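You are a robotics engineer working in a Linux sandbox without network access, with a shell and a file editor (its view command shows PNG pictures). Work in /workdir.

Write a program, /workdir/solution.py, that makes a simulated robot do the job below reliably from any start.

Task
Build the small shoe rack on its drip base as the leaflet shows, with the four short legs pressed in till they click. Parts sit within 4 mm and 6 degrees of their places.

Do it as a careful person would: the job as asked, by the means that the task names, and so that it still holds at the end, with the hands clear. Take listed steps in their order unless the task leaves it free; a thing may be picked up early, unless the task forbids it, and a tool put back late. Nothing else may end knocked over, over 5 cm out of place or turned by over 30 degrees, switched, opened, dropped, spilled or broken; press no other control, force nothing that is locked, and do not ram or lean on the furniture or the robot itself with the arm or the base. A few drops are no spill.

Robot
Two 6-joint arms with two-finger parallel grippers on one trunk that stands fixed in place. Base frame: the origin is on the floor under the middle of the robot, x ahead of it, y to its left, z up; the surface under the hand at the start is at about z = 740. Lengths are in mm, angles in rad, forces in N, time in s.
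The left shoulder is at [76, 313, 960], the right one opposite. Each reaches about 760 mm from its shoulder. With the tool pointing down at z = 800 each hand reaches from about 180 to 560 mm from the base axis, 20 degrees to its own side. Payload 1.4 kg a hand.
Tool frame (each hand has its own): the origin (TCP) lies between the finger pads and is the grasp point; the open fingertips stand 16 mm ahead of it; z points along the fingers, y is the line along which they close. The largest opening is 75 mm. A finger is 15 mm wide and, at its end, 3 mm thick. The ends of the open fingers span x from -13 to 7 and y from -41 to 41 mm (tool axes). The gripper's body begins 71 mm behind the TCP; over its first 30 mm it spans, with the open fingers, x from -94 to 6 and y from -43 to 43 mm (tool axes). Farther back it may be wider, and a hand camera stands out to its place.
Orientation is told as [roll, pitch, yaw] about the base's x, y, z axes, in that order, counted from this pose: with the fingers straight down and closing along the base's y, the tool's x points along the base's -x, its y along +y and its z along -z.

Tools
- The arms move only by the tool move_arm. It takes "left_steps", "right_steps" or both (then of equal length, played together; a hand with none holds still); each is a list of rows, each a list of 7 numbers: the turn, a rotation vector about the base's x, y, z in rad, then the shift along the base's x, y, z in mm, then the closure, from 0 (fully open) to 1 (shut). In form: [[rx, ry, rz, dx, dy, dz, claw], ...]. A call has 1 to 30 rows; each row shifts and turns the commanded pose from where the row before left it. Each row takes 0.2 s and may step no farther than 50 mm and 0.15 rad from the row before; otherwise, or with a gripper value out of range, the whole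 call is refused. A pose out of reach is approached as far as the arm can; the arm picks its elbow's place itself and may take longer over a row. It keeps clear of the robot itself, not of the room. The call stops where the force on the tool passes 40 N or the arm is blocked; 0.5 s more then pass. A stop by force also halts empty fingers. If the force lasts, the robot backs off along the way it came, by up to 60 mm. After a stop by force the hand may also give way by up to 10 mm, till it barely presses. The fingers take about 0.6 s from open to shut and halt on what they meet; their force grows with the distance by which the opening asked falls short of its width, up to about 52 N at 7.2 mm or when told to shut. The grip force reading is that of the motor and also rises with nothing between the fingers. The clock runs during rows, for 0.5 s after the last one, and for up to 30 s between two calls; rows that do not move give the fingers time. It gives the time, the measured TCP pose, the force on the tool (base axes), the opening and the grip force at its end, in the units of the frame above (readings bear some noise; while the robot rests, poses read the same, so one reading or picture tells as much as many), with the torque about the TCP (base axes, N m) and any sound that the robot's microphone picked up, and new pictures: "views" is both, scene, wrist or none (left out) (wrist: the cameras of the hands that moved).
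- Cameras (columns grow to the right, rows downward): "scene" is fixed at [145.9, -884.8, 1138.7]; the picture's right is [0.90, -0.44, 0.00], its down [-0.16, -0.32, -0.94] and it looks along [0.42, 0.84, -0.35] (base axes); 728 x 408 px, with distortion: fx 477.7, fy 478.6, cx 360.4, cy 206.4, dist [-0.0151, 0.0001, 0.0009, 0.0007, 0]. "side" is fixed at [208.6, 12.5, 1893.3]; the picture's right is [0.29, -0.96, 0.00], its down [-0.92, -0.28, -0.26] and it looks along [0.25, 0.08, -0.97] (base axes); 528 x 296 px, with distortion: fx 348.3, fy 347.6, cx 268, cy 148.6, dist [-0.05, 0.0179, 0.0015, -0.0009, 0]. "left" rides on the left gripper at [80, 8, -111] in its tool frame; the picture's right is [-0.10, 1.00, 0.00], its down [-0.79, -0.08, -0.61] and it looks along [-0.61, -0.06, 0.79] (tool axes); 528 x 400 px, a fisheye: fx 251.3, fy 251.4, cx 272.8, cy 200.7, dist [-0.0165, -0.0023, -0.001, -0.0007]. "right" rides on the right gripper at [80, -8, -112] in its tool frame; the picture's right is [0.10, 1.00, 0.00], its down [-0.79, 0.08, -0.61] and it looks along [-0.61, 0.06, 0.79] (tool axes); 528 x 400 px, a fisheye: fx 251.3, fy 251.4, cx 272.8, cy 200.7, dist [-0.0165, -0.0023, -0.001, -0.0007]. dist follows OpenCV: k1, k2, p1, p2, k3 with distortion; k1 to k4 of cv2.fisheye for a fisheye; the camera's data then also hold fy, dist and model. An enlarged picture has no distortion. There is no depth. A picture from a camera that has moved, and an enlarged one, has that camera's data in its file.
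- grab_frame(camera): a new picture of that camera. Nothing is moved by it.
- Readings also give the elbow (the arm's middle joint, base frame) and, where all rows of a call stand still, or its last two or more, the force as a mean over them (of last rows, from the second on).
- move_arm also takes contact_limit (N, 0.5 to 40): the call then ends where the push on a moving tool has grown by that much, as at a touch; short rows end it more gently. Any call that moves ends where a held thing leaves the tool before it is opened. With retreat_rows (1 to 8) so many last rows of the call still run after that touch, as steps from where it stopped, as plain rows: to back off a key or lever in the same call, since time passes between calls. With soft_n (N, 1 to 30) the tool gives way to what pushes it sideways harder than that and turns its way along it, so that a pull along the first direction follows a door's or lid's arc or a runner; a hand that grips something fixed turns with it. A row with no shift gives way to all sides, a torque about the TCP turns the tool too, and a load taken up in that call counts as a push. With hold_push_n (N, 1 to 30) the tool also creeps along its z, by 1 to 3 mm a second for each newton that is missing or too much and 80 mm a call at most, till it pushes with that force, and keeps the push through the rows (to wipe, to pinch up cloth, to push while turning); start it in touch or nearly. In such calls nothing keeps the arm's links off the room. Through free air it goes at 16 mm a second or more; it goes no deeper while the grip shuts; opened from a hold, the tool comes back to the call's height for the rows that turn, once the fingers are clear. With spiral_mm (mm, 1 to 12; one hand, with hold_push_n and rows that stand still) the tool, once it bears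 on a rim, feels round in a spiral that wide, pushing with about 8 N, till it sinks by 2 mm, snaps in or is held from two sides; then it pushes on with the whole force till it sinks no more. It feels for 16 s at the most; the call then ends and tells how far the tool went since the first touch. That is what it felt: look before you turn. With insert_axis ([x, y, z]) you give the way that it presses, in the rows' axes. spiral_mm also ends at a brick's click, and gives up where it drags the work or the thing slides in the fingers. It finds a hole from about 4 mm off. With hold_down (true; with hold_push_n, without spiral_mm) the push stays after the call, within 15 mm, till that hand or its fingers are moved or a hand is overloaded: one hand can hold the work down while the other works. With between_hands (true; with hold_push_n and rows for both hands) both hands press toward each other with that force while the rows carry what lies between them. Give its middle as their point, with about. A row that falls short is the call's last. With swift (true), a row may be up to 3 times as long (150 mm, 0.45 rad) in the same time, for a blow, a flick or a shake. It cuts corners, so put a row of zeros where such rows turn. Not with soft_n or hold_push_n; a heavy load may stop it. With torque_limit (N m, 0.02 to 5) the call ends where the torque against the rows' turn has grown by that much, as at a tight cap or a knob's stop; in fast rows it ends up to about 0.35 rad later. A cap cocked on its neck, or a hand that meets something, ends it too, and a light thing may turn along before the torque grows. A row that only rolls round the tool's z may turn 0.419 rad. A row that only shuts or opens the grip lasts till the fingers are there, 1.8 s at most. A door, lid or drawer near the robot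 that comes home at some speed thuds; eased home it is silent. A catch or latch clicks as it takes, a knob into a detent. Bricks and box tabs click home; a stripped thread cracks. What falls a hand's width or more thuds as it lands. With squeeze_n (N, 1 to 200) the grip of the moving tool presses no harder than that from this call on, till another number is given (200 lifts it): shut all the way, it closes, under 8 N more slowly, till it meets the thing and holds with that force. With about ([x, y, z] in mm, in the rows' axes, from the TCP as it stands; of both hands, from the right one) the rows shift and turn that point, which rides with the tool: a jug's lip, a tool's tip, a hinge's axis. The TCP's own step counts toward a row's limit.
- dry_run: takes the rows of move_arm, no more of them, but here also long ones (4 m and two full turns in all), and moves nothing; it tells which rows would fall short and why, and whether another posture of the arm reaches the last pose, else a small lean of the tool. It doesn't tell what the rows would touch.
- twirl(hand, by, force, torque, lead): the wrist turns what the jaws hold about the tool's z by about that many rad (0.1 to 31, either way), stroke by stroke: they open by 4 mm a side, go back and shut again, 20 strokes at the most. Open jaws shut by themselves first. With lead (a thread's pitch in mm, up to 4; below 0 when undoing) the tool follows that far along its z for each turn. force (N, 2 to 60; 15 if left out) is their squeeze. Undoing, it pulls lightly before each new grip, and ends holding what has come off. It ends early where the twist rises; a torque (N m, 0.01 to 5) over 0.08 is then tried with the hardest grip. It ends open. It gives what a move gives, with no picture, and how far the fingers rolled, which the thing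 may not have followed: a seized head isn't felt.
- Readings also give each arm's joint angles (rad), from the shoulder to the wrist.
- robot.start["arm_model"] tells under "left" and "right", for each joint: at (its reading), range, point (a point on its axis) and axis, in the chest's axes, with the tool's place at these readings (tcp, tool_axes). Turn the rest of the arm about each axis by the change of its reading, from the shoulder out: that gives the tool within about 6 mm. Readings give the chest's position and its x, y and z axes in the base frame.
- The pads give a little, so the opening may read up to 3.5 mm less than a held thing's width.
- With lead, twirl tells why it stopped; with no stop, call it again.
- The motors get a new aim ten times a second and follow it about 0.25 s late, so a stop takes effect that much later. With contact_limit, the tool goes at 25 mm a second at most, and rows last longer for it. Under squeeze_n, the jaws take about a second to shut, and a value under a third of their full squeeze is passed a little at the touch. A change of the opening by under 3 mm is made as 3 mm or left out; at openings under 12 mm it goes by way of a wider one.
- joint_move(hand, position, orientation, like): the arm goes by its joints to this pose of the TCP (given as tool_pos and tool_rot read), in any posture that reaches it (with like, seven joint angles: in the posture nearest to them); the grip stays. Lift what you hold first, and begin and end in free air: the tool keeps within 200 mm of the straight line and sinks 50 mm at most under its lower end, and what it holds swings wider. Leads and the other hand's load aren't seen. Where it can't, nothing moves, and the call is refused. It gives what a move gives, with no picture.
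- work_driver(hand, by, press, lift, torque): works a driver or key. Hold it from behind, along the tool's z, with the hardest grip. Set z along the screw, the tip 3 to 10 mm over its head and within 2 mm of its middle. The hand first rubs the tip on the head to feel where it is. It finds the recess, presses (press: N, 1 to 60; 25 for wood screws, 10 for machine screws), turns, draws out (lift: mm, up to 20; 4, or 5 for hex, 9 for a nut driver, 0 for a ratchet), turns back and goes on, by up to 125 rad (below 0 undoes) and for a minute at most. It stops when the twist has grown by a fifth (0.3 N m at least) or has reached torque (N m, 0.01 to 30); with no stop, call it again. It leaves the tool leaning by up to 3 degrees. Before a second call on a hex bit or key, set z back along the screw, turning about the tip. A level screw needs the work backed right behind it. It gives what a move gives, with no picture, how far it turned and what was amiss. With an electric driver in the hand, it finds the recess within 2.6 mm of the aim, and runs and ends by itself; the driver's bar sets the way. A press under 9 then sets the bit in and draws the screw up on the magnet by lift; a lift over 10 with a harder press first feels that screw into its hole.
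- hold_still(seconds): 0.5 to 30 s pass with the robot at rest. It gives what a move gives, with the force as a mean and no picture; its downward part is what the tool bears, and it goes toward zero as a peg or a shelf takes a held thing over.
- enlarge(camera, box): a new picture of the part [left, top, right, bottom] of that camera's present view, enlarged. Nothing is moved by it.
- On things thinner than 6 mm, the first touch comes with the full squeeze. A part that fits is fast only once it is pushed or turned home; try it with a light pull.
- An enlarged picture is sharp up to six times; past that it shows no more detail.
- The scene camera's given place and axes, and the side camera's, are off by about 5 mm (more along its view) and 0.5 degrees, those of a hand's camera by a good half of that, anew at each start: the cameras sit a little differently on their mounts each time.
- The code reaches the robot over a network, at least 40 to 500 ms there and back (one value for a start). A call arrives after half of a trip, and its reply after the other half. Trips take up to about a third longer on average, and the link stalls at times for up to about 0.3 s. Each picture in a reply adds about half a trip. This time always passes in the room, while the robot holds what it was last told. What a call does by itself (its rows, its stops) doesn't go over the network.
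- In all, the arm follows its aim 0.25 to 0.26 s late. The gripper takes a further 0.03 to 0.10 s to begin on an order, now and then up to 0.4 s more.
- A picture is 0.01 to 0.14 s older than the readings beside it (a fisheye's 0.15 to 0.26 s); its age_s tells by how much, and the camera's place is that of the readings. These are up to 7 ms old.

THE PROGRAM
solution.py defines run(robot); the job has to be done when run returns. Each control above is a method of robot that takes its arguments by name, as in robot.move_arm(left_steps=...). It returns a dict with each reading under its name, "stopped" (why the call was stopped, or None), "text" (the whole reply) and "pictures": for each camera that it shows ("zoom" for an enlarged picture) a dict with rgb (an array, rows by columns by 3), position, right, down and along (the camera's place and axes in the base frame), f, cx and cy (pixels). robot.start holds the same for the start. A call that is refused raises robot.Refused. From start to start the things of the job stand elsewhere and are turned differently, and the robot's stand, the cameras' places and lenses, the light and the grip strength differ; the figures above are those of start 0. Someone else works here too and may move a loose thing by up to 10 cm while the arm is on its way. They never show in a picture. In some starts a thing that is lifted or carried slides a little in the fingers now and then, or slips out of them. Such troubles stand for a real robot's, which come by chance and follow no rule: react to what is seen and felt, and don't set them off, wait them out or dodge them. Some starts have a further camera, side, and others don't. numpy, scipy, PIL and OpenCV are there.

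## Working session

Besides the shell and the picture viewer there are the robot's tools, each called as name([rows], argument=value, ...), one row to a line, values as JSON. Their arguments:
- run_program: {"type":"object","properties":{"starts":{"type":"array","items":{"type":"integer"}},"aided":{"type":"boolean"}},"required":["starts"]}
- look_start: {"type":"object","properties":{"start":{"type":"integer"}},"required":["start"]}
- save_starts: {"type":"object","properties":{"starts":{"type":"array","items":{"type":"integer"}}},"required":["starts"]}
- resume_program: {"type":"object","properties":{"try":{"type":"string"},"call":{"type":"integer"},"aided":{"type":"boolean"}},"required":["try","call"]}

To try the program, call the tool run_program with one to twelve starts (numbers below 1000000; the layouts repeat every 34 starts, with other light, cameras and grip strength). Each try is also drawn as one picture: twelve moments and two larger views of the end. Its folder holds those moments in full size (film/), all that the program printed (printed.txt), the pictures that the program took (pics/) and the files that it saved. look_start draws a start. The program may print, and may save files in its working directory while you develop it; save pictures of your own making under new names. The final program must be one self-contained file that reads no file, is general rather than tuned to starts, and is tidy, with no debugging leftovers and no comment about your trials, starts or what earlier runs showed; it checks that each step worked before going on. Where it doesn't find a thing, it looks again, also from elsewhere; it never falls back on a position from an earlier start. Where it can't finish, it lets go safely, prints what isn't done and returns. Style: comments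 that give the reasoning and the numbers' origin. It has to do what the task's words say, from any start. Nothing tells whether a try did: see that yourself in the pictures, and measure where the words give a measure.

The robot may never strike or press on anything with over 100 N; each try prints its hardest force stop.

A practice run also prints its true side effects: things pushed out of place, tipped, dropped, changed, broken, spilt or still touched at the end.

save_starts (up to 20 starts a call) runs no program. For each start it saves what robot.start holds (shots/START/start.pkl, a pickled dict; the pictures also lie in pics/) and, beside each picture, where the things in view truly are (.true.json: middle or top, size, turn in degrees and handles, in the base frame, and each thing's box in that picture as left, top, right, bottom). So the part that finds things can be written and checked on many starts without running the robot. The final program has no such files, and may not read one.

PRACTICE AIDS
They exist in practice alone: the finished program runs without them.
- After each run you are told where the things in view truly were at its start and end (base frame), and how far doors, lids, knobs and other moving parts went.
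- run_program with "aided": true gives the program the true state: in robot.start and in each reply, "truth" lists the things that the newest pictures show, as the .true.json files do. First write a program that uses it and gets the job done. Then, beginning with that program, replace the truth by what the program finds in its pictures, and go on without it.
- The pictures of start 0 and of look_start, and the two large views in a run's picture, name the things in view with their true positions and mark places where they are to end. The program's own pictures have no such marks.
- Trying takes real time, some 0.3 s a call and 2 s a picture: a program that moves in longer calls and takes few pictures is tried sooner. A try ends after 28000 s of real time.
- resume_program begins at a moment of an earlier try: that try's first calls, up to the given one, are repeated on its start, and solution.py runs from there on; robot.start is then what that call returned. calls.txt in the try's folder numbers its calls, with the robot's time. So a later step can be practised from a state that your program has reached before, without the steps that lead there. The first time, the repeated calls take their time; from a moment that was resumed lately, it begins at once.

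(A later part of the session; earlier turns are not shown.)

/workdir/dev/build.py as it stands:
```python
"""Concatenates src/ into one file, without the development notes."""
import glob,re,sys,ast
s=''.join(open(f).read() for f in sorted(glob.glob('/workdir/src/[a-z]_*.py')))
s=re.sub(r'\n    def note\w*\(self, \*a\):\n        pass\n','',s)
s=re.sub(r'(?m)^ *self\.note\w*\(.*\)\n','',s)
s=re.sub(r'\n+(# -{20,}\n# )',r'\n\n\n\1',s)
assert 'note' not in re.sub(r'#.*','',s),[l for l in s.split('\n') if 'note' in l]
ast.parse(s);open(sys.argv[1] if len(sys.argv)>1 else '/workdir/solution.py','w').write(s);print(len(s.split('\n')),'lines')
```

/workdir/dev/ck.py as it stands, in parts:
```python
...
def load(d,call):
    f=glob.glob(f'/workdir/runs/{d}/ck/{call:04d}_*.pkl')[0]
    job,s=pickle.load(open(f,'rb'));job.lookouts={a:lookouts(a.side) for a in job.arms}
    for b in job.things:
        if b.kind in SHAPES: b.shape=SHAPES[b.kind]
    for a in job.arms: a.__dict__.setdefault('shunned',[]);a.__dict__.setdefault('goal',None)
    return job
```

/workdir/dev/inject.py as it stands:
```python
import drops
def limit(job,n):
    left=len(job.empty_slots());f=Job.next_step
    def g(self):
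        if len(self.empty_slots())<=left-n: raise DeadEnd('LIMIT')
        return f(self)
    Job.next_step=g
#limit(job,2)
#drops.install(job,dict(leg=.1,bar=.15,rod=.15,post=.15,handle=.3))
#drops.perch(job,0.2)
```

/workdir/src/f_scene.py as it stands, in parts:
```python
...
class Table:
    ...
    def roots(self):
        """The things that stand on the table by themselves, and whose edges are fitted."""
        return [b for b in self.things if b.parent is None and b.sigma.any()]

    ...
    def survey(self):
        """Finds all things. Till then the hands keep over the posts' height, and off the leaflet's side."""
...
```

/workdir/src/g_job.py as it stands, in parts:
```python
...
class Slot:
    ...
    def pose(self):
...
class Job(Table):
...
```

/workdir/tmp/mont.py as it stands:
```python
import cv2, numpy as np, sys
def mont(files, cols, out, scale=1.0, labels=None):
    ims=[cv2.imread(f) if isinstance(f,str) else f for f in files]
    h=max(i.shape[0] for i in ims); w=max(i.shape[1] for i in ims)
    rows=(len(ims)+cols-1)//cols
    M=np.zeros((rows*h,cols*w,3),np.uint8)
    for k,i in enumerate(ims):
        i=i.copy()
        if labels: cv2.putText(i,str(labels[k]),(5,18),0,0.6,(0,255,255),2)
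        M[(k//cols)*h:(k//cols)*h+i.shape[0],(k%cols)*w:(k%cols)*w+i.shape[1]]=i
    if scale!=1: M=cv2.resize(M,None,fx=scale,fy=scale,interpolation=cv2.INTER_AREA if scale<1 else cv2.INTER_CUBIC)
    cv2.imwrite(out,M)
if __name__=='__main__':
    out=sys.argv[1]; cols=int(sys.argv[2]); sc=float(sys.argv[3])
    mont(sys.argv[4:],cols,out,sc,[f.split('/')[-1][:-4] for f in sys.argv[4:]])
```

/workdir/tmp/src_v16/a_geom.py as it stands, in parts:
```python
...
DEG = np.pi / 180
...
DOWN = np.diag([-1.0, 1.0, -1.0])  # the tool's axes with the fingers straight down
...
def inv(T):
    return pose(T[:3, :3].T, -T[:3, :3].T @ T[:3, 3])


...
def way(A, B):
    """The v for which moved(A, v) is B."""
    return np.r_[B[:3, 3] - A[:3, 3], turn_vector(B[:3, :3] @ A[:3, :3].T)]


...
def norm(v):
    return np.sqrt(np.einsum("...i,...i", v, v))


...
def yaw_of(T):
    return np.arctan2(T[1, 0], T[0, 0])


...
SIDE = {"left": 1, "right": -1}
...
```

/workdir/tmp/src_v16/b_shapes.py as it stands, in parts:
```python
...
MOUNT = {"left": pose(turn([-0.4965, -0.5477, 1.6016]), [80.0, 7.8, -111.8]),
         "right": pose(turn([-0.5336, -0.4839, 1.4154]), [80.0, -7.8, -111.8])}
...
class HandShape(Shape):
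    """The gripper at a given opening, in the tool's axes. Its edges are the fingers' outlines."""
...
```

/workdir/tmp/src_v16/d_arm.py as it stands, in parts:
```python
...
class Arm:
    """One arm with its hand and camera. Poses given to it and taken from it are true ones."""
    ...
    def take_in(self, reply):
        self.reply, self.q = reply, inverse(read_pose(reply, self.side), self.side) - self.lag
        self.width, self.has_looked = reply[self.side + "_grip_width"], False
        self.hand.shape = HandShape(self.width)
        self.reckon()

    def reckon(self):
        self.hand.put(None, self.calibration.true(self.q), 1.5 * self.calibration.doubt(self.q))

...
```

View /workdir/tmp/a.png

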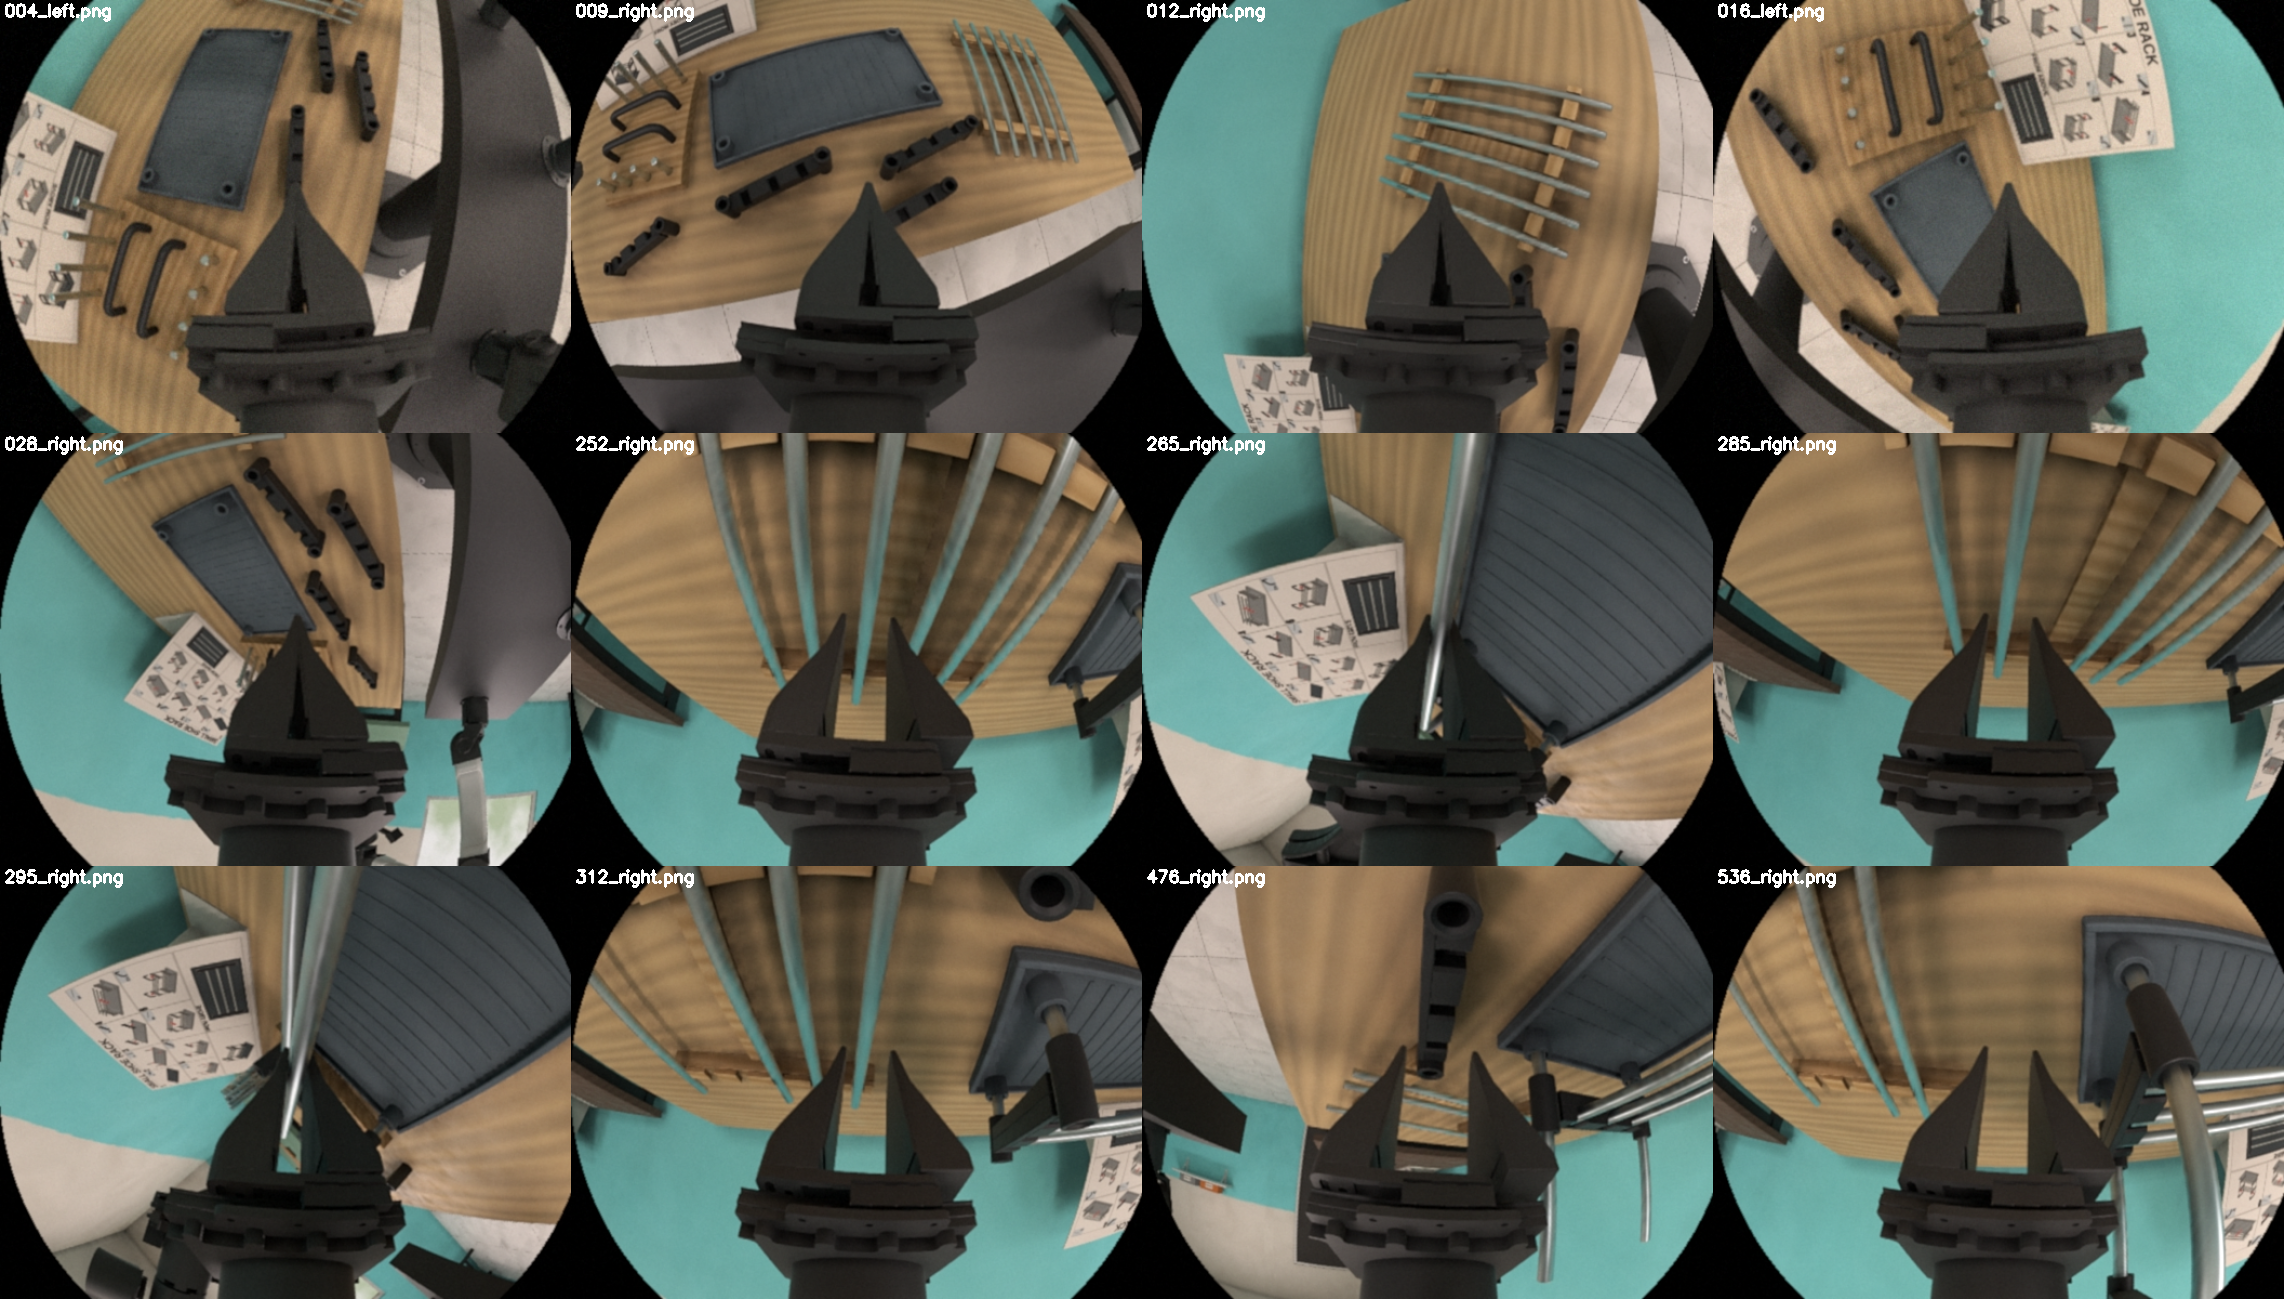

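```bash
cd /workdir; cat dev/hooks.py | head -120; cat dev/stub_job.py; cat dev/dbg.py | head -40
```

```text
import os
os.environ['OMP_NUM_THREADS']=os.environ['OPENBLAS_NUM_THREADS']='1'
from wrap import *
import re,json
cv2.setNumThreads(1)
S=dict(n=0,calls=0,t=0,pics=0)
class Spy:
    def __init__(s,r): s.r=r;s.start=r.start;s.Refused=r.Refused
    def __getattr__(s,k):
        def f(**kw):
            S['calls']+=1
            try: r=getattr(s.r,k)(**kw)
            except s.Refused as x: print(f"   [{S['calls']}] !! REFUSED {k} {x}");raise
            S['pics']+=len(r.get('pictures') or {})
            if 'time' in r: S['t']=r['time']
            if r.get('pictures') and r.get('truth'): S['truth']=r['truth']
            odd=[l for l in r['text'].split('\n') if not re.match(r'(time|left|right|chest|stops so|truth|picture|\s*$)',l)]
            if odd and k in('move_arm','joint_move'): print(f"   [{S['calls']}] !!",' | '.join(odd)[:400])
            return r
        return f
def hook(cls,name):
    def deco(g):
        f=getattr(cls,name);setattr(cls,name,lambda self,*a,**k:g(f,self,*a,**k))
    return deco
V=[]
@hook(Table,'picture')
def _(f,self,arm,points=None):
    v=f(self,arm,points);V.append(v);return v
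def fmt(v): return '['+' '.join(f'{x:.1f}' for x in v)+']'
def record(self,**more):
    S['n']+=1;os.makedirs('ov',exist_ok=True);idx={b:i for i,b in enumerate(self.things)}
    pickle.dump(dict(arms=[dict(side=a.side,hand=a.pose,eye=a.eye.rel,width=a.width,q=a.q,held=idx.get(a.held),grip=a.grip.rel,sigma=a.hand.sigma,looks=list(a.calibration.looks)) for a in self.arms],
        things=[(b.kind,b.pose,idx.get(b.parent),b.sigma) for b in self.things],pics=[(int(v.eye is self.arms[1].eye),{**v.lens,'rgb':cv2.imencode('.png',v.lens['rgb'])[1]}) for v in V],**more),open(f"ov/{S['n']:03d}.pkl",'wb'))
    for i,v in enumerate(V): cv2.imwrite(f"ov/{S['n']:03d}_{i}.jpg",overlay(v,self.things,1.5 if v.model else 1.1),[cv2.IMWRITE_JPEG_QUALITY,90])
    V.clear()
@hook(Table,'look')
def _(f,self,arms,focus=(),*a,**k):
    P=[x.pose.copy() for x in arms];before={b:b.pose.copy() for b in list(focus)+[self.base]};t0=time.process_time()
    r=f(self,arms,focus,*a,**k);n=len(V);record(self,before=P)
    print(f"  [{S['calls']}] look{S['n']} x{n}",*[x.side[0]+fmt(way(T,x.pose)*D6) for x,T in zip(arms,P)],' '.join(f"{b.kind}:{r.get(b,-1):.2f}{fmt(untwist(inv(T)@b.pose)*D6)}" for b,T in before.items()),
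          *[f"held {r.get(x.held,-1):.2f}{fmt(untwist(x.grip.rel)*D6)}" for x in self.arms if x.held],f'{time.process_time()-t0:.1f}s',flush=True)
    return r
@hook(Table,'go_look')
def _(f,self,*a,**k):
    arm=f(self,*a,**k);S['P']=arm.pose.copy();return arm
@hook(Table,'fit')
def _(f,self,arms,*a,**k):
    r=f(self,arms,*a,**k);P=S.pop('P',None)
    if P is not None:
        record(self,before=[P]);print(f"  [{S['calls']}] scout{S['n']}",arms[0].side[0],fmt(way(P,arms[0].pose)*D6),'known',[b.kind for b in self.roots()],f'cpu {time.process_time():.0f}',flush=True)
    return r
@hook(Table,'confirm')
def _(f,self,family,T,*a):
    print('  lead',family[0].kind,T[:2,3].round(),f'{yaw_of(T)/DEG:.0f}');return f(self,family,T,*a)
Table.note_find=lambda self,b,score,hit,total,worst:print(f"      find {b.kind} {score if isinstance(score,str) else round(float(score),2)} {b.pose[:2,3].round()} {yaw_of(b.pose)/DEG:.0f} hit {hit:.0f}/{total:.0f} worst {worst:.2f}")
def compare(job):
    T=[b for b in truth_things(start_number()) if b.parent is None]
    for b in job.things:
        if b.parent is None and b.kind in('base','bar','holder','rest','leaflet'):
            t=min((t for t in T if t.kind==b.kind),key=lambda t:norm(t.pose[:3,3]-b.pose[:3,3]));print('   vs truth',b.kind,fmt((b.pose-t.pose)[:2,3]),f'{wrap(yaw_of(b.pose)-yaw_of(t.pose),np.pi if b.kind in("base","rest") else 2*np.pi)/DEG:.1f}')
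@hook(Arm,'line')
def _(f,self,T,*a,**k):
    f(self,T,*a,**k);r=self.reply
    print(f"    [{S['calls']}] line {self.side[0]}",fmt(T[:3,3]),'err',fmt(way(T,self.pose)*D6),'F',np.round(r[self.side+'_ft_force'],0),k.get('force',''))
@hook(Arm,'shake')
def _(f,self,T,*a,**k):
    f(self,T,*a,**k);r=self.reply
    print(f"    [{S['calls']}] shake {self.side[0]}",fmt(T[:3,3]),'err',fmt(way(T,self.pose)*D6),'F',np.round(r[self.side+'_ft_force'],0),a)
@hook(Arm,'relax')
def _(f,self):
    P=self.pose.copy();b=self.bias;f(self);print(f"    [{S['calls']}] relax {self.side[0]}",fmt(way(P,self.pose)*D6),'bias',fmt(b*D6),'F',np.round(self.reply[self.side+'_ft_force'],0))
@hook(Arm,'set_opening')
def _(f,self,o):
    P=self.pose.copy();f(self,o);print(f"    [{S['calls']}] open {self.side[0]} {o:.0f} -> {self.width}",fmt(way(P,self.pose)*D6))
@hook(Table,'go')
def _(f,self,arm,T,*a,**k):
    f(self,arm,T,*a,**k);print(f"    [{S['calls']}] go {arm.side[0]}",fmt(T[:3,3]),'err',fmt(way(T,arm.pose)*D6),'q',arm.q,'t',S['t'])
def start_number(): return int(os.getcwd().split('start')[-1])
def checkpoint(job):
    os.makedirs('ck',exist_ok=True)
    r=job.robot;keep=[(a,a.reply,a.view) for a in job.arms];job.__dict__.pop('views',None);lo=job.lookouts
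    job.robot=job.lookouts=None
    for a in job.arms: a.robot=None;a.reply={k:x for k,x in a.reply.items() if k!='pictures'};a.view=View(a.view.lens,a.eye)
    pickle.dump((job,S),open(f"ck/{S['calls']:04d}_{S['t']:.1f}.pkl",'wb'))
    job.robot=r;job.lookouts=lo
    for a,rep,v in keep: a.robot=r;a.reply=rep;a.view=v
    print(f"CHECKPOINT call {S['calls']} t {S['t']} pics {S['pics']} cpu {time.process_time():.0f}",flush=True)
def restore(robot):
    t=robot.start['time']
    if not t: return None
    src=open('/workdir/dev/from.txt').read().split()[0]
    f=min(glob.glob(f'/workdir/runs/{src}_start{start_number()}/ck/*.pkl'),key=lambda f:abs(float(f[:-4].split('_')[-1])-t));print('RESTORE',f,t)
    job,s=pickle.load(open(f,'rb'));S.update(s);job.robot=Spy(robot);job.lookouts={a:lookouts(a.side) for a in job.arms}
    for a in job.arms: a.robot=job.robot;a.__dict__.setdefault('shunned',[]);a.__dict__.setdefault('goal',None);a.view=View(a.view.lens,a.eye)
    job.__dict__.setdefault('doubted',[]);[setattr(b,'facing',[0] if b.facing==np.inf else [0,-b.facing,-b.facing,-b.facing][:2 if b.parent is None else 4]) for b in job.things+sum(job.lost,[]) if np.isscalar(b.facing)];job.__dict__.setdefault('base_stays',any(s.part for s in job.steps[0]))
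    [s.__dict__.setdefault("checked",False) for st in job.steps for s in st]
    for b in job.things:
        if b.kind in SHAPES: b.shape=SHAPES[b.kind]
    return job
@hook(Job,'next_step')
def _(f,self,*a,**k):
    checkpoint(self);return f(self,*a,**k)
@hook(Job,'recover')
def _(f,self,trouble):
    self.pending=(type(trouble).__name__,getattr(trouble,'body',None));checkpoint(self);self.pending=None;return f(self,trouble)
def _nh(self,part,maps,views,agreed,lead):
    (h,t)=tally(views,[part]);print(f"   hunt {part.kind} at {fmt(part.pose[:3,3])} z{fmt(part.pose[:3,2])} y{fmt(part.pose[:3,1])} hit {h:.0f}/{t:.0f} agreed {agreed} lead {lead:.0f} cpu {time.process_time():.0f}",flush=True)
    os.makedirs('hunt',exist_ok=True);n=len(glob.glob('hunt/*.jpg'))
    ims=[overlay(v,[part],1.3) for v in views[-2:]]+[cv2.resize(cv2.cvtColor(((maps[-1][1]+1)*127).astype(np.uint8),cv2.COLOR_GRAY2BGR),None,fx=2.6,fy=2.6)]
    mont(ims,3,f'hunt/{n:02d}.jpg')
Table.note_hunt=_nh
Job.note_inspect=lambda self,found:print('INSPECT',*[f"{b.kind[0]}{h/max(t,1e-6):.2f}/{t:.0f}" for b,(h,t) in found.items()],flush=True)
Table.note_face=lambda self,bar,w:print('      FACE',bar.parent.kind if bar.parent else None,np.round(w),flush=True)
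def true_things():
    t=S.get('truth') or []
    return t['things'] if isinstance(t,dict) else t
def _ne(self,slot,R):
    p=slot.pose()[:3,3];t=min((t for t in true_things() if t['name']=='shelf rod'),key=lambda t:norm(np.array(t['centre'])-p),default=None)
    print(f"  * END y{slot.y:.0f} z{slot.z:.0f} look{S['n']}",f'{R[0][0]:.2f} vs {max(r[0] for r in R[1:]):.2f}','true dz',t and round(t['centre'][2]-p[2]),flush=True)
Job.note_end=_ne
import sys;sys.path.insert(0,'/workdir/dev')
from hooks import *
def run(robot):
    job=None
    try:
        job=restore(robot)
        if job is None:
            job=Job(Spy(robot));job.survey();compare(job)
        exec(open('/workdir/dev/inject.py').read(),globals(),dict(job=job))
        if getattr(job,'pending',None):
            k,b=job.pending;job.pending=None
            try: Job.recover(job,globals()[k](b or 'x'))
            except DeadEnd: raise
            except Trouble as t: print('Trying anew (resumed):',t)
        job.work();msg='DONE'
    except Exception as e: traceback.print_exc(file=sys.stdout);msg=repr(e)
    try: job.finish()
    except Exception as e: traceback.print_exc(file=sys.stdout);msg+=' FINISH '+repr(e)
    try: msg+=' '+judge(job)
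    except Exception as e: traceback.print_exc(file=sys.stdout)
    print(' '*2600+msg)
import sys,glob,pickle,time,os
sys.path[:0]=['/workdir/tmp']
for _f in sorted(glob.glob('/workdir/src/[a-z]_*.py')): exec(compile(open(_f).read(),_f,'exec'))
from mont import mont
np.set_printoptions(precision=2,suppress=True,linewidth=170)
D6=np.array([1,1,1,1/DEG,1/DEG,1/DEG])
def overlay(view,bodies,scale=2,gamma=0.7):
    im=cv2.resize((255*(view.lens['rgb']/255.)**gamma).astype(np.uint8)[:,:,::-1],None,fx=scale,fy=scale,interpolation=cv2.INTER_CUBIC)
    bodies=[b for b in bodies if len(b.shape.edges)]
    if not bodies: return im
    s=Samples(view,bodies)
    for u,k in zip(s.pixels,s.owner): cv2.circle(im,tuple(((u*scale+(scale-1)/2)*16).astype(int)),14,[(0,0,255),(0,255,0),(255,0,255),(0,255,255),(255,255,0),(255,0,0)][k%6],-1,cv2.LINE_AA,4)
    return im
```

```bash
cd /workdir; cat > dev/offline.py <<'EOF'
"""Replays the survey of a run from its saved pictures alone."""
from hooks import *
import hooks
def load_pic(f):
    j=json.load(open(f[:-3]+'json'));p={k:(np.array(v) if k in('position','right','down','along') else v) for k,v in j.items()}
    p['rgb']=cv2.imread(f)[:,:,::-1].copy();return p
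def reading(p,side,width):
    R=np.array([p['right'],p['down'],p['along']]).T;U,_,Vt=np.linalg.svd(R);T=pose(U@Vt,p['position'])@inv(MOUNT[side])
    return {side+'_tool_pos':T[:3,3],side+'_tool_rot':Rotation.from_matrix(T[:3,:3]@DOWN).as_euler('xyz'),side+'_grip_width':width,side+'_ft_force':np.zeros(3)}
class Fake:
    Refused=KeyError
    def __init__(s,d):
        s.files=[f for f in sorted(glob.glob(f'/workdir/runs/{d}/pics/*.png'),key=lambda f:int(os.path.basename(f).split('_')[0])) if '/000_' not in f]
        s.start=dict(pictures={h:load_pic(f'/workdir/runs/{d}/pics/000_{h}.png') for h in SIDE})
        for h in SIDE: s.start.update(reading(s.start['pictures'][h],h,74.9))
    def grab_frame(s,camera):
        f=s.files.pop(0);assert camera in f,(camera,f);p=load_pic(f);print('PIC',os.path.basename(f))
        arm=next(a for a in s.job.arms if a.side==camera);P=arm.pose.copy();arm.take_in(reading(p,camera,arm.opening))
        if norm(way(P,arm.pose)[:3])>25: print('   (planned elsewhere)',way(P,arm.pose)[:3].round())
        return dict(pictures={camera:p})
    def enlarge(s,camera,box):
        f=s.files.pop(0);assert 'zoom' in f,f;return dict(pictures=dict(zoom=load_pic(f)))
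def _follow(self,path,**k):
    self.play=np.clip((path[-1]-path[-2])/0.0015,-1,1);self.lag=self.play*self.SLACK;self.q=path[-1];self.has_looked=False;self.reckon()
Arm.follow=_follow
def _open(self,o): self.opening=self.width=o;self.hand.shape=HandShape(o)
Arm.set_opening=_open
def make(d):
    os.makedirs('/workdir/tmp/off',exist_ok=True);os.chdir('/workdir/tmp/off');r=Fake(d);r.job=Job(r);return r.job
if __name__=='__main__':
    job=make(sys.argv[1])
    try: job.survey()
    except AssertionError as e: print('diverged',e)
    for b in job.roots(): print(b.kind,b.pose[:2,3].round(),round(yaw_of(b.pose)/DEG))
EOF
export OMP_NUM_THREADS=1 OPENBLAS_NUM_THREADS=1; cd dev; python3 offline.py 054_start204 2>&1 | grep -v "find bar\|find holder\|find leaflet\|open " | cut -c1-170 | head -70
```

```text
    [0] go l [340.6 207.4 993.4] err [0.0 -0.0 0.0 -0.0 0.0 0.0] q [ 0.22 -0.02  2.14  1.06 -0.83  1.69] t 0
PIC 004_left.png
      find base 0.84 [525.   5.] -89 hit 115/157 worst 0.00
      find hand fit [339. 206.] -70 hit 115/157 worst 0.00
  [0] scout1 l [-0.1 -1.0 1.9 1.9 -3.5 -1.1] known ['base'] cpu 2
    [0] go r [282.1 12.2 957.2] err [0.0 0.0 -0.0 0.0 0.0 -0.0] q [ 1.36  0.51  1.63  1.19 -0.82  1.42] t 0
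PIC 009_right.png
      find base 0.82 [546.   1.] -87 hit 139/165 worst 0.00
      find hand fit [263.  19.] -22 hit 159/186 worst 0.00
  [0] scout2 r [-18.2 7.8 6.8 5.2 -3.2 -3.4] known ['base', 'leaflet'] cpu 6
      find rest 0.94 [ 453. -358.] 76 hit 160/194 worst 0.78
      find rest 0.81 [ 462. -321.] 76 hit 136/215 worst 0.12
      find rest 0.8 [ 443. -394.] 76 hit 132/210 worst 0.01
      find rest 0.65 [ 472. -284.] 76 hit 119/245 worst 0.12
      find rest 0.64 [ 443. -395.] 76 hit 130/210 worst 0.01
      find rest 0.6 [ 498. -369.] 76 hit 123/190 worst 0.64
  lead rest [ 453. -358.] 76
    [0] go r [394.8 -255.8 972.9] err [-0.0 -0.0 -0.0 0.0 -0.0 0.0] q [ 0.54  0.2   1.96  0.84 -0.79  1.02] t 0
PIC 012_right.png
      find rest 0.9 [ 469. -339.] 75 hit 242/374 worst 0.60
      find rest 0.78 [ 459. -375.] 75 hit 206/397 worst 0.01
      find rest 0.59 [ 449. -412.] 75 hit 160/409 worst 0.00
      find rest 0.51 [ 479. -302.] 75 hit 207/360 worst 0.05
      find rest 0.47 [ 468. -339.] 75 hit 236/372 worst 0.58
      find rest 0.43 [ 460. -376.] 75 hit 203/395 worst 0.01
      find hand fit [ 394. -253.] -111 hit 264/383 worst 0.00
  [0] scout3 r [0.4 0.1 2.4 -1.9 -0.6 -1.0] known ['base', 'leaflet', 'rest'] cpu 10
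  lead holder [547. 315.] -9
    [0] go l [483.0 224.1 1073.2] err [-0.0 0.0 0.0 0.0 -0.0 0.0] q [-0.42  0.21  1.43  1.03  0.4  -1.44] t 0
PIC 016_left.png
      find hand fit [480. 207.] 85 hit 256/324 worst 0.00
  [0] scout4 l [-4.7 -16.4 12.5 -4.9 -4.4 0.8] known ['base', 'leaflet', 'rest', 'holder'] cpu 14
  lead bar [368.  97.] 9
    [0] go l [231.9 140.4 1005.3] err [-0.0 0.0 -0.0 -0.0 0.0 -0.0] q [-1.32 -0.15  2.16  1.34  0.67 -1.37] t 0
PIC 019_left.png
      FACE None [57. 51.]
      find hand fit [223. 144.] 25 hit 313/459 worst 0.00
  [0] scout5 l [-9.3 2.8 -3.7 -1.1 -0.8 -0.6] known ['base', 'leaflet', 'rest', 'holder', 'bar'] cpu 17
  lead bar [345. 346.] 14
    [0] go l [319.4 264.1 1043.9] err [0.0 0.0 -0.0 0.0 -0.0 0.0] q [ 0.35 -0.13  1.9   1.25 -0.64  0.67] t 0
PIC 024_left.png
      FACE None [71. 55.]
      find hand fit [322. 269.] -130 hit 325/447 worst 0.00
  [0] scout6 l [1.9 4.6 -3.7 0.2 0.0 -0.4] known ['base', 'leaflet', 'rest', 'holder', 'bar', 'bar'] cpu 20
  lead bar [284. -45.] -168
    [0] go r [285.0 -163.8 1009.2] err [-0.0 0.0 0.0 0.0 -0.0 -0.0] q [ 0.52 -0.24  1.96  1.05  0.14  0.66] t 0
PIC 028_right.png
      FACE None [77. 54.]
      find hand fit [ 277. -168.] -112 hit 321/419 worst 0.00
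  [0] scout7 r [-7.6 -3.6 0.4 -0.2 -1.7 -0.0] known ['base', 'leaflet', 'rest', 'holder', 'bar', 'bar', 'bar'] cpu 23
  lead bar [ 364. -119.] -167
    [0] go r [270.0 -89.7 1027.0] err [-0.0 0.0 -0.0 0.0 -0.0 0.0] q [ 1.11  0.11  1.69  1.37 -0.43  1.34] t 0
PIC 032_right.png
   (planned elsewhere) [ -0. -16. -58.]
      FACE None [69. 80.]
      find hand fit [ 265. -103.] -18 hit 446/618 worst 0.00
  [0] scout8 r [-4.3 3.0 -2.6 0.9 -0.3 0.0] known ['base', 'leaflet', 'rest', 'holder', 'bar', 'bar', 'bar', 'bar'] cpu 26
base [543.  12.] -87
leaflet [749. 207.] 2
rest [ 483. -348.] 77
holder [555. 324.] -7
bar [384. 101.] -169
bar [354. 347.] 15
bar [303. -45.] -166
bar [ 384. -118.] 15
```

```bash
cd /workdir; cp dev/stub_job.py solution.py
```

```text
(no output)
```

run_program(starts=[204,207,214], aided=true)

```text
start 204: the program ran to its end; ended at 1663 s after 701 calls; force stops 0; side effects: none; picture: runs/055_start204/film.png
truly, at the start (base frame, mm): drip base middle [527.0, 20.0, 754.0], turned -86.0 degrees; long post middle [629.0, 392.0, 811.0], turned -96.0 degrees; long post middle [624.0, 346.0, 811.0], turned -96.0 degrees; long post middle [620.0, 299.0, 811.0], turned -96.0 degrees; long post middle [615.0, 253.0, 811.0], turned -96.0 degrees; side bar middle [331.0, 347.0, 762.0], turned 16.0 degrees; side bar middle [288.0, -42.0, 762.0], turned -165.0 degrees; shelf rod middle [493.0, -248.0, 763.0], turned -12.0 degrees; shelf rod middle [485.0, -285.0, 763.0], turned -12.0 degrees; shelf rod middle [477.0, -322.0, 763.0], turned -12.0 degrees; side bar middle [366.0, 104.0, 762.0], turned -168.0 degrees; side bar middle [371.0, -113.0, 762.0], turned 16.0 degrees; shelf rod middle [470.0, -359.0, 763.0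], turned -12.0 degrees; shelf rod middle [462.0, -397.0, 763.0], turned -12.0 degrees; shelf rod middle [454.0, -434.0, 763.0], turned -12.0 degrees; hoop handle middle [498.0, 335.0, 784.0], turned -6.0 degrees
truly, at the end (base frame, mm): drip base middle [527.0, 20.0, 754.0], turned -86.0 degrees; long post middle [448.0, 170.0, 877.0], turned -115.0 degrees; long post middle [468.0, -139.0, 877.0], turned -146.0 degrees; long post middle [587.0, 179.0, 877.0], turned -101.0 degrees; long post middle [607.0, -130.0, 877.0], turned -145.0 degrees; side bar middle [518.0, 174.0, 944.0], turned -86.0 degrees; side bar middle [517.0, 175.0, 810.0], turned -86.0 degrees; shelf rod middle [568.0, 23.0, 951.0], turned 94.0 degrees; shelf rod middle [528.0, 21.0, 817.0], turned 94.0 degrees; shelf rod middle [488.0, 17.0, 951.0], turned 94.0 degrees; side bar middle [538.0, -135.0, 810.0], turned 94.0 degrees; side bar middle [538.0, -135.0, 944.0], turned 94.0 degrees; shelf rod middle [528.0, 20.0, 951.0], turned 94.0 degrees; shelf rod middle [567.0, 22.0, 817.0], turned 94.0 degrees; shelf rod middle [488.0, 18.0, 817.0], turned 94.0 degrees; hoop handle middle [537.0, -135.0, 984.0], turned -86.0 degrees
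                                                                                                                                                                                                                                                                                                                                                                                                                                                                                                                                                                                                                                                                                                                                                                                                                                                                                                                                                                                                                                                                                                                                                                                                                                                                                                                                                                                                                                                                                                                                                                                                                                                                                                                                                                                                                                                                                                                                                                                                                                                                                                                                                                                                                                                                                                                                                                                                                                                                                                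                                                                  DONE TRUTH 15 parts, worst 1.9 OK

start 207: the program ran to its end; ended at 2097 s after 879 calls; force stops 0; side effects: none; picture: runs/055_start207/film.png
truly, at the start (base frame, mm): drip base middle [700.0, -23.0, 754.0], turned -81.0 degrees; long post middle [647.0, 401.0, 811.0], turned -76.0 degrees; long post middle [658.0, 356.0, 811.0], turned -76.0 degrees; long post middle [669.0, 311.0, 811.0], turned -76.0 degrees; long post middle [680.0, 265.0, 811.0], turned -76.0 degrees; side bar middle [454.0, 72.0, 762.0], turned 0.0 degrees; side bar middle [438.0, -122.0, 762.0], turned -180.0 degrees; shelf rod middle [525.0, -308.0, 763.0], turned -2.0 degrees; shelf rod middle [524.0, -346.0, 763.0], turned -2.0 degrees; shelf rod middle [523.0, -384.0, 763.0], turned -2.0 degrees; side bar middle [517.0, 43.0, 762.0], turned 175.0 degrees; side bar middle [500.0, -168.0, 762.0], turned 162.0 degrees; shelf rod middle [522.0, -422.0, 763.0], turned -2.0 degrees; shelf rod middle [521.0, -460.0, 763.0], turned -2.0 degrees; shelf rod middle [520.0, -498.0, 763.0], turned -2.0 degrees; hoop handle middle [542.0, 303.0, 784.0], turned 14.0 degrees
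truly, at the end (base frame, mm): drip base middle [627.0, -10.0, 754.0], turned -77.0 degrees; long post middle [729.0, -146.0, 877.0], turned 162.0 degrees; long post middle [661.0, 156.0, 877.0], turned -92.0 degrees; long post middle [525.0, 126.0, 877.0], turned -92.0 degrees; long post middle [593.0, -177.0, 877.0], turned -151.0 degrees; side bar middle [593.0, 141.0, 944.0], turned -78.0 degrees; side bar middle [661.0, -162.0, 944.0], turned 103.0 degrees; shelf rod middle [666.0, -2.0, 817.0], turned -77.0 degrees; shelf rod middle [627.0, -11.0, 817.0], turned 103.0 degrees; shelf rod middle [627.0, -12.0, 951.0], turned 103.0 degrees; side bar middle [593.0, 141.0, 810.0], turned -77.0 degrees; side bar middle [661.0, -162.0, 810.0], turned 103.0 degrees; shelf rod middle [589.0, -20.0, 951.0], turned 103.0 degrees; shelf rod middle [588.0, -20.0, 817.0], turned 103.0 degrees; shelf rod middle [666.0, -3.0, 951.0], turned 103.0 degrees; hoop handle middle [661.0, -162.0, 984.0], turned -77.0 degrees
                                                                                                                                                                                                                                                                                                                                                                                                                                                                                                                                                                                                                                                                                                                                                                                                                                                                                                                                                                                                                                                                                                                                                                                                                                                                                                                                                                                                                           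                                                                                                                                                                                                                                                                                                                                                                                                                                                                                                                                                                                                                                                                                                                                                                                                                                                                                                                                                                                                                                                                                                                                       DONE TRUTH 15 parts, worst 2.0 OK

start 214: the program ran to its end; ended at 1749 s after 702 calls; force stops 0; side effects: none; picture: runs/055_start214/film.png
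truly, at the start (base frame, mm): drip base middle [532.0, -26.0, 754.0], turned -96.0 degrees; long post middle [549.0, 406.0, 811.0], turned -80.0 degrees; long post middle [557.0, 360.0, 811.0], turned -80.0 degrees; long post middle [565.0, 314.0, 811.0], turned -80.0 degrees; long post middle [573.0, 268.0, 811.0], turned -80.0 degrees; side bar middle [306.0, 14.0, 762.0], turned -1.0 degrees; side bar middle [290.0, -195.0, 762.0], turned -172.0 degrees; shelf rod middle [544.0, -290.0, 763.0], turned 0.0 degrees; shelf rod middle [544.0, -328.0, 763.0], turned 0.0 degrees; shelf rod middle [544.0, -366.0, 763.0], turned 0.0 degrees; side bar middle [357.0, 78.0, 762.0], turned 174.0 degrees; side bar middle [362.0, -124.0, 762.0], turned -11.0 degrees; shelf rod middle [544.0, -404.0, 763.0], turned 0.0 degrees; shelf rod middle [543.0, -442.0, 763.0], turned 0.0 degrees; shelf rod middle [543.0, -480.0, 763.0], turned 0.0 degrees; hoop handle middle [438.0, 316.0, 784.0], turned 10.0 degrees
truly, at the end (base frame, mm): drip base middle [532.0, -26.0, 754.0], turned -96.0 degrees; long post middle [588.0, -187.0, 877.0], turned -108.0 degrees; long post middle [478.0, 135.0, 877.0], turned -110.0 degrees; long post middle [448.0, -174.0, 877.0], turned -126.0 degrees; long post middle [617.0, 121.0, 877.0], turned -96.0 degrees; side bar middle [548.0, 128.0, 944.0], turned -96.0 degrees; side bar middle [548.0, 128.0, 810.0], turned -96.0 degrees; shelf rod middle [572.0, -31.0, 817.0], turned 84.0 degrees; shelf rod middle [533.0, -28.0, 817.0], turned 84.0 degrees; shelf rod middle [533.0, -28.0, 951.0], turned 84.0 degrees; side bar middle [518.0, -181.0, 810.0], turned 85.0 degrees; side bar middle [518.0, -181.0, 944.0], turned 85.0 degrees; shelf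 rod middle [493.0, -25.0, 951.0], turned 84.0 degrees; shelf rod middle [492.0, -24.0, 817.0], turned 84.0 degrees; shelf rod middle [572.0, -31.0, 951.0], turned 84.0 degrees; hoop handle middle [548.0, 128.0, 984.0], turned 85.0 degrees
                                                                                                                                                                                                                                                                                                                                                                                                                                                                                                                                                                                                                                                                                                                                                                                                                                                                                                                                                                                                                                                                                                                                                                                                                                                                                                                                                                                                                                                                                                                                                                                                                                                                                                                                                                                                                                                                                                                                                                                                                                                                                                                                                                                                                                                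                                                                                                                                                                                                                                                                                                                  DONE TRUTH 15 parts, worst 3.3 OK
```

```bash
cd /workdir; python3 dev/build.py; cat > tmp/t90.py <<'EOF'
import glob,re
for f in sorted(glob.glob('/workdir/runs/0[3-5]*/printed.txt')):
    L=open(f).read().split('\n');known=False;out=[]
    for i,l in enumerate(L):
        if 'known [' in l and "'rest'" in l: known=True
        m=re.match(r'\s+find (rest|holder|base) ([\d.]+) (\[.*\]) (-?\d+) hit (-?\d+)/(\d+) worst (.*)',l)
        if m and m[1]=='rest' and known:
            h,t,w=int(m[5]),int(m[6]),float(m[7])
            if h>0.55*t and w>0.38 and t>27: out.append(f'{i}:{l.strip()}')
        if 'vs truth rest' in l:
            v=[float(x) for x in re.findall(r'-?[\d.]+',l)]
            if max(abs(v[0]),abs(v[1]))>25: out.append(l.strip())
        if 'elsewhere' in l: out.append(f'{i}:{l.strip()}')
    if out: print(f.split('/')[3],*out[:5],sep='\n    ')
EOF
python3 tmp/t90.py | head -120; grep -c "find rest" runs/055_start204/printed.txt;  grep -n "find rest\|scout" runs/055_start204/printed.txt | cut -c1-150 | head -40
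```

```text
2961 lines
034_start3
    451:While leaving: the bar stands elsewhere than it seemed.
034_start43
    380:Trying anew: the bar stands elsewhere than it seemed.
036_start133
    522:Trying anew: the bar stands elsewhere than it seemed.
    595:Trying anew: the bar stands elsewhere than it seemed.
036_start45
    202:Trying anew: the bar stands elsewhere than it seemed.
045_start27
    714:Trying anew: the bar stands elsewhere than it seemed.
046_start47
    408:Trying anew: the bar stands elsewhere than it seemed.
    429:Trying anew: the bar stands elsewhere than it seemed.
051_start60
    349:Trying anew: the bar stands elsewhere than it seemed.
051_start63
    339:Trying anew: the bar stands elsewhere than it seemed.
051_start67
    558:Trying anew: the bar stands elsewhere than it seemed.
053_start71
    433:Trying anew: the bar stands elsewhere than it seemed.
054_start206
    0:Trying anew: the bar stands elsewhere than it seemed.
    1:Trying anew: the bar stands elsewhere than it seemed.
054_start214
    0:Trying anew: the rest stands elsewhere than it seemed.
055_start204
    133:find rest 0.53 [ 456. -351.] 75 hit 116/173 worst 0.61
18
6:  [3] scout1 l [-0.1 -1.3 2.8 1.9 -3.3 -1.1] known ['base'] cpu 2
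30:  [6] scout2 r [-19.5 9.0 7.0 5.2 -3.1 -3.3] known ['base', 'leaflet'] cpu 6
37:      find rest 0.94 [ 450. -357.] 76 hit 161/197 worst 0.77
38:      find rest 0.81 [ 460. -320.] 76 hit 134/214 worst 0.11
39:      find rest 0.79 [ 441. -394.] 76 hit 132/211 worst 0.01
40:      find rest 0.65 [ 470. -283.] 76 hit 118/245 worst 0.11
41:      find rest 0.63 [ 441. -394.] 76 hit 130/212 worst 0.01
42:      find rest 0.6 [ 497. -368.] 76 hit 123/190 worst 0.63
53:      find rest 0.91 [ 469. -338.] 75 hit 239/365 worst 0.62
54:      find rest 0.78 [ 459. -375.] 75 hit 204/390 worst 0.01
55:      find rest 0.58 [ 449. -412.] 75 hit 159/403 worst 0.00
56:      find rest 0.49 [ 487. -305.] 76 hit 185/343 worst 0.13
57:      find rest 0.48 [ 434. -329.] 75 hit 195/405 worst 0.45
58:      find rest 0.44 [ 486. -383.] 76 hit 171/376 worst 0.00
60:  [8] scout3 r [-0.2 -0.1 1.0 -2.0 -0.7 -1.0] known ['base', 'leaflet', 'rest'] cpu 11
82:  [11] scout4 l [-0.7 -10.2 3.7 -0.4 -1.0 0.5] known ['base', 'leaflet', 'rest', 'bar'] cpu 15
104:  [14] scout5 l [2.2 -6.0 8.3 -1.6 -3.5 1.0] known ['base', 'leaflet', 'rest', 'bar', 'holder'] cpu 18
123:  [17] scout6 l [1.1 5.8 -0.4 -0.1 0.2 -0.3] known ['base', 'leaflet', 'rest', 'bar', 'holder', 'bar'] cpu 21
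134:      find rest 0.53 [ 456. -351.] 75 hit 116/173 worst 0.61
135:      find rest 0.53 [ 408. -339.] 75 hit 103/260 worst 0.33
136:      find rest 0.46 [ 465. -314.] 75 hit 104/202 worst 0.14
137:      find rest 0.45 [ 464. -314.] 75 hit 105/205 worst 0.13
138:      find rest 0.45 [ 413. -301.] 75 hit 89/294 worst 0.05
139:      find rest 0.43 [ 446. -388.] 75 hit 89/165 worst 0.00
149:  [20] scout7 r [-12.0 5.7 -2.8 1.2 0.3 0.2] known ['base', 'leaflet', 'rest', 'bar', 'holder', 'bar', 'bar'] cpu 26
168:  [23] scout8 l [-10.0 -3.5 -0.9 -0.4 0.7 0.1] known ['base', 'leaflet', 'rest', 'bar', 'holder', 'bar', 'bar', 'bar'] cpu 30
555:  [314] scout37 r [-1.1 0.2 -0.1 -0.1 0.0 -0.2] known ['base', 'leaflet', 'rest', 'holder', 'bar', 'bar'] cpu 95
560:  [317] scout38 r [0.2 1.8 -0.8 0.2 -0.2 -0.1] known ['base', 'leaflet', 'rest', 'holder', 'bar', 'bar'] cpu 97
565:  [320] scout39 l [0.2 -0.3 -0.9 0.1 -0.3 0.0] known ['base', 'leaflet', 'rest', 'holder', 'bar', 'bar'] cpu 98
570:  [323] scout40 l [0.7 0.2 -1.5 -0.1 -0.3 -0.1] known ['base', 'leaflet', 'rest', 'holder', 'bar', 'bar'] cpu 99
926:  [592] scout71 r [-1.0 -0.8 1.5 0.2 -0.1 -0.2] known ['base', 'leaflet', 'rest', 'holder'] cpu 154
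931:  [595] scout72 r [0.6 -0.3 -0.4 -0.1 -0.1 -0.2] known ['base', 'leaflet', 'rest', 'holder'] cpu 155
936:  [598] scout73 l [-1.7 -0.1 0.0 -0.1 -0.2 0.1] known ['base', 'leaflet', 'rest', 'holder'] cpu 156
941:  [601] scout74 l [-0.9 -0.9 0.4 0.2 -0.2 0.1] known ['base', 'leaflet', 'rest', 'holder'] cpu 157
1035:  [677] scout82 r [-0.1 0.3 0.6 0.1 -0.2 0.0] known ['base', 'leaflet', 'rest', 'holder'] cpu 170
1040:  [679] scout83 r [-1.1 0.9 -0.6 -0.3 -0.2 0.1] known ['base', 'leaflet', 'rest', 'holder'] cpu 172
1045:  [681] scout84 r [-0.3 -0.1 1.1 0.1 0.4 0.1] known ['base', 'leaflet', 'rest', 'holder'] cpu 173
1051:  [685] scout85 l [0.4 0.6 -1.1 -0.0 -0.2 0.1] known ['base', 'leaflet', 'rest', 'holder'] cpu 174
1056:  [688] scout86 r [0.1 0.6 -0.1 0.1 0.1 0.2] known ['base', 'leaflet', 'rest', 'holder'] cpu 176
1062:  [691] scout87 r [0.5 0.4 -0.5 -0.0 0.0 -0.1] known ['base', 'leaflet', 'rest', 'holder'] cpu 177
```

```bash
cd /workdir; cat > tmp/t91.py <<'EOF'
import glob,re,numpy as np
R=[]
for f in sorted(glob.glob('/workdir/runs/0[3-5]*/printed.txt')):
    s=open(f).read();d={}
    for k,x,y,a in re.findall(r'vs truth (\w+) \[(-?[\d.]+) (-?[\d.]+)\] (-?[\d.]+)',s): d.setdefault(k,np.array([x,y,a],float))
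    if 'rest' in d and 'base' in d:
        b=d['base'];e=d['rest'][:2]-b[:2]-np.radians(b[2])*np.array([340,-40]);h=d['holder'][:2]-b[:2]-np.radians(b[2])*np.array([-340,0])
        R.append((f.split('/')[3],*e,*h))
E=np.array([r[1:] for r in R]);print(len(E));print(np.percentile(abs(E),[50,80,95,100],axis=0).round(1))
for r in sorted(R,key=lambda r:-abs(r[2]))[:8]: print(r[0],np.round(r[1:],1))
EOF
python3 tmp/t91.py; grep "vs truth" runs/055_start204/printed.txt runs/055_start214/printed.txt | cut -d: -f2; sed -n 125,150p runs/055_start204/printed.txt | cut -c1-160
```

```text
53
[[ 1.7  1.8  1.5  1. ]
 [ 3.2  2.8  2.4  2.1]
 [ 5.8  3.4  3.4  2.9]
 [11.3  5.1  4.4  7.7]]
051_start67 [-7.1 -5.1  1.5  0.4]
051_start61 [11.3  5.   0.3  0.3]
036_start50 [ 0.7 -3.7 -2.4  1.3]
036_start45 [ 1.3 -3.1 -3.  -0.3]
051_start55 [ 0.8 -3.1  0.3 -1.3]
051_start66 [-2.8 -3.   1.5  0.2]
046_start54 [ 0.1 -2.9 -0.4 -0.1]
034_start3 [ 0.8 -2.9 -3.   0. ]
   vs truth base [16.0 -6.7] -1.3
   vs truth leaflet [9.8 -6.3] -2.3
   vs truth rest [12.7 -8.3] -0.5
   vs truth bar [17.7 -3.8] -1.5
   vs truth holder [21.3 -6.8] -0.9
   vs truth bar [21.9 -2.0] -0.5
   vs truth bar [13.7 -4.9] -1.0
   vs truth bar [15.0 -2.7] -1.2
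   vs truth base [4.3 -10.9] -1.1
   vs truth leaflet [8.6 -19.8] -3.4
   vs truth rest [-3.5 -12.7] -1.7
   vs truth bar [1.9 -6.9] -1.4
   vs truth bar [7.1 -6.0] -1.3
   vs truth holder [10.4 -12.6] -1.2
   vs truth bar [0.3 -4.8] -1.0
   vs truth bar [5.3 -5.0] -0.9
      find bar 0.49 [368.  95.] -171 hit 43/66 worst 0.65
      find bar 0.39 [248. 656.] -4 hit 20/44 worst 0.45
      find bar 0.35 [337. 381.] 10 hit 3/67 worst 0.04
      find bar 0.34 [363. 116.] 18 hit -1/59 worst -0.02
      find bar 0.32 [353. 305.] -170 hit -4/64 worst -0.06
  lead bar [ 361. -121.] -167
    [17] open r 0 -> 0.0 [0.0 0.0 0.0 0.0 0.0 0.0]
    [18] open r 0 -> 0.0 [0.0 0.0 0.0 0.0 0.0 0.0]
    [18] go r [211.2 -161.0 997.9] err [0.3 0.1 0.9 -0.2 -0.1 0.5] q [ 1.32 -0.15  2.14  1.37 -0.58  1.08] t 65.8
      find rest 0.53 [ 456. -351.] 75 hit 116/173 worst 0.61
      find rest 0.53 [ 408. -339.] 75 hit 103/260 worst 0.33
      find rest 0.46 [ 465. -314.] 75 hit 104/202 worst 0.14
      find rest 0.45 [ 464. -314.] 75 hit 105/205 worst 0.13
      find rest 0.45 [ 413. -301.] 75 hit 89/294 worst 0.05
      find rest 0.43 [ 446. -388.] 75 hit 89/165 worst 0.00
      find bar 0.87 [ 363. -121.] 13 hit 57/72 worst 0.80
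      find bar 0.62 [ 372. -162.] -167 hit 19/73 worst 0.26
      find bar 0.49 [358. -71.] 1 hit 1/77 worst 0.01
      find bar 0.39 [330. -72.] 135 hit -9/82 worst -0.11
      find bar 0.36 [ 329. -124.] -135 hit 11/78 worst 0.14
      find bar 0.33 [341. -90.] -151 hit -3/77 worst -0.04
      FACE None [83. 61.]
      find bar confirm [ 362. -122.] 13 hit 176/246 worst 0.00
      find hand fit [ 200. -155.] -47 hit 458/609 worst 0.00
  [20] scout7 r [-12.0 5.7 -2.8 1.2 0.3 0.2] known ['base', 'leaflet', 'rest', 'bar', 'holder', 'bar', 'bar'] cpu 26
      find bar 0.9 [284. -45.] -167 hit 59/78 worst 0.75
```

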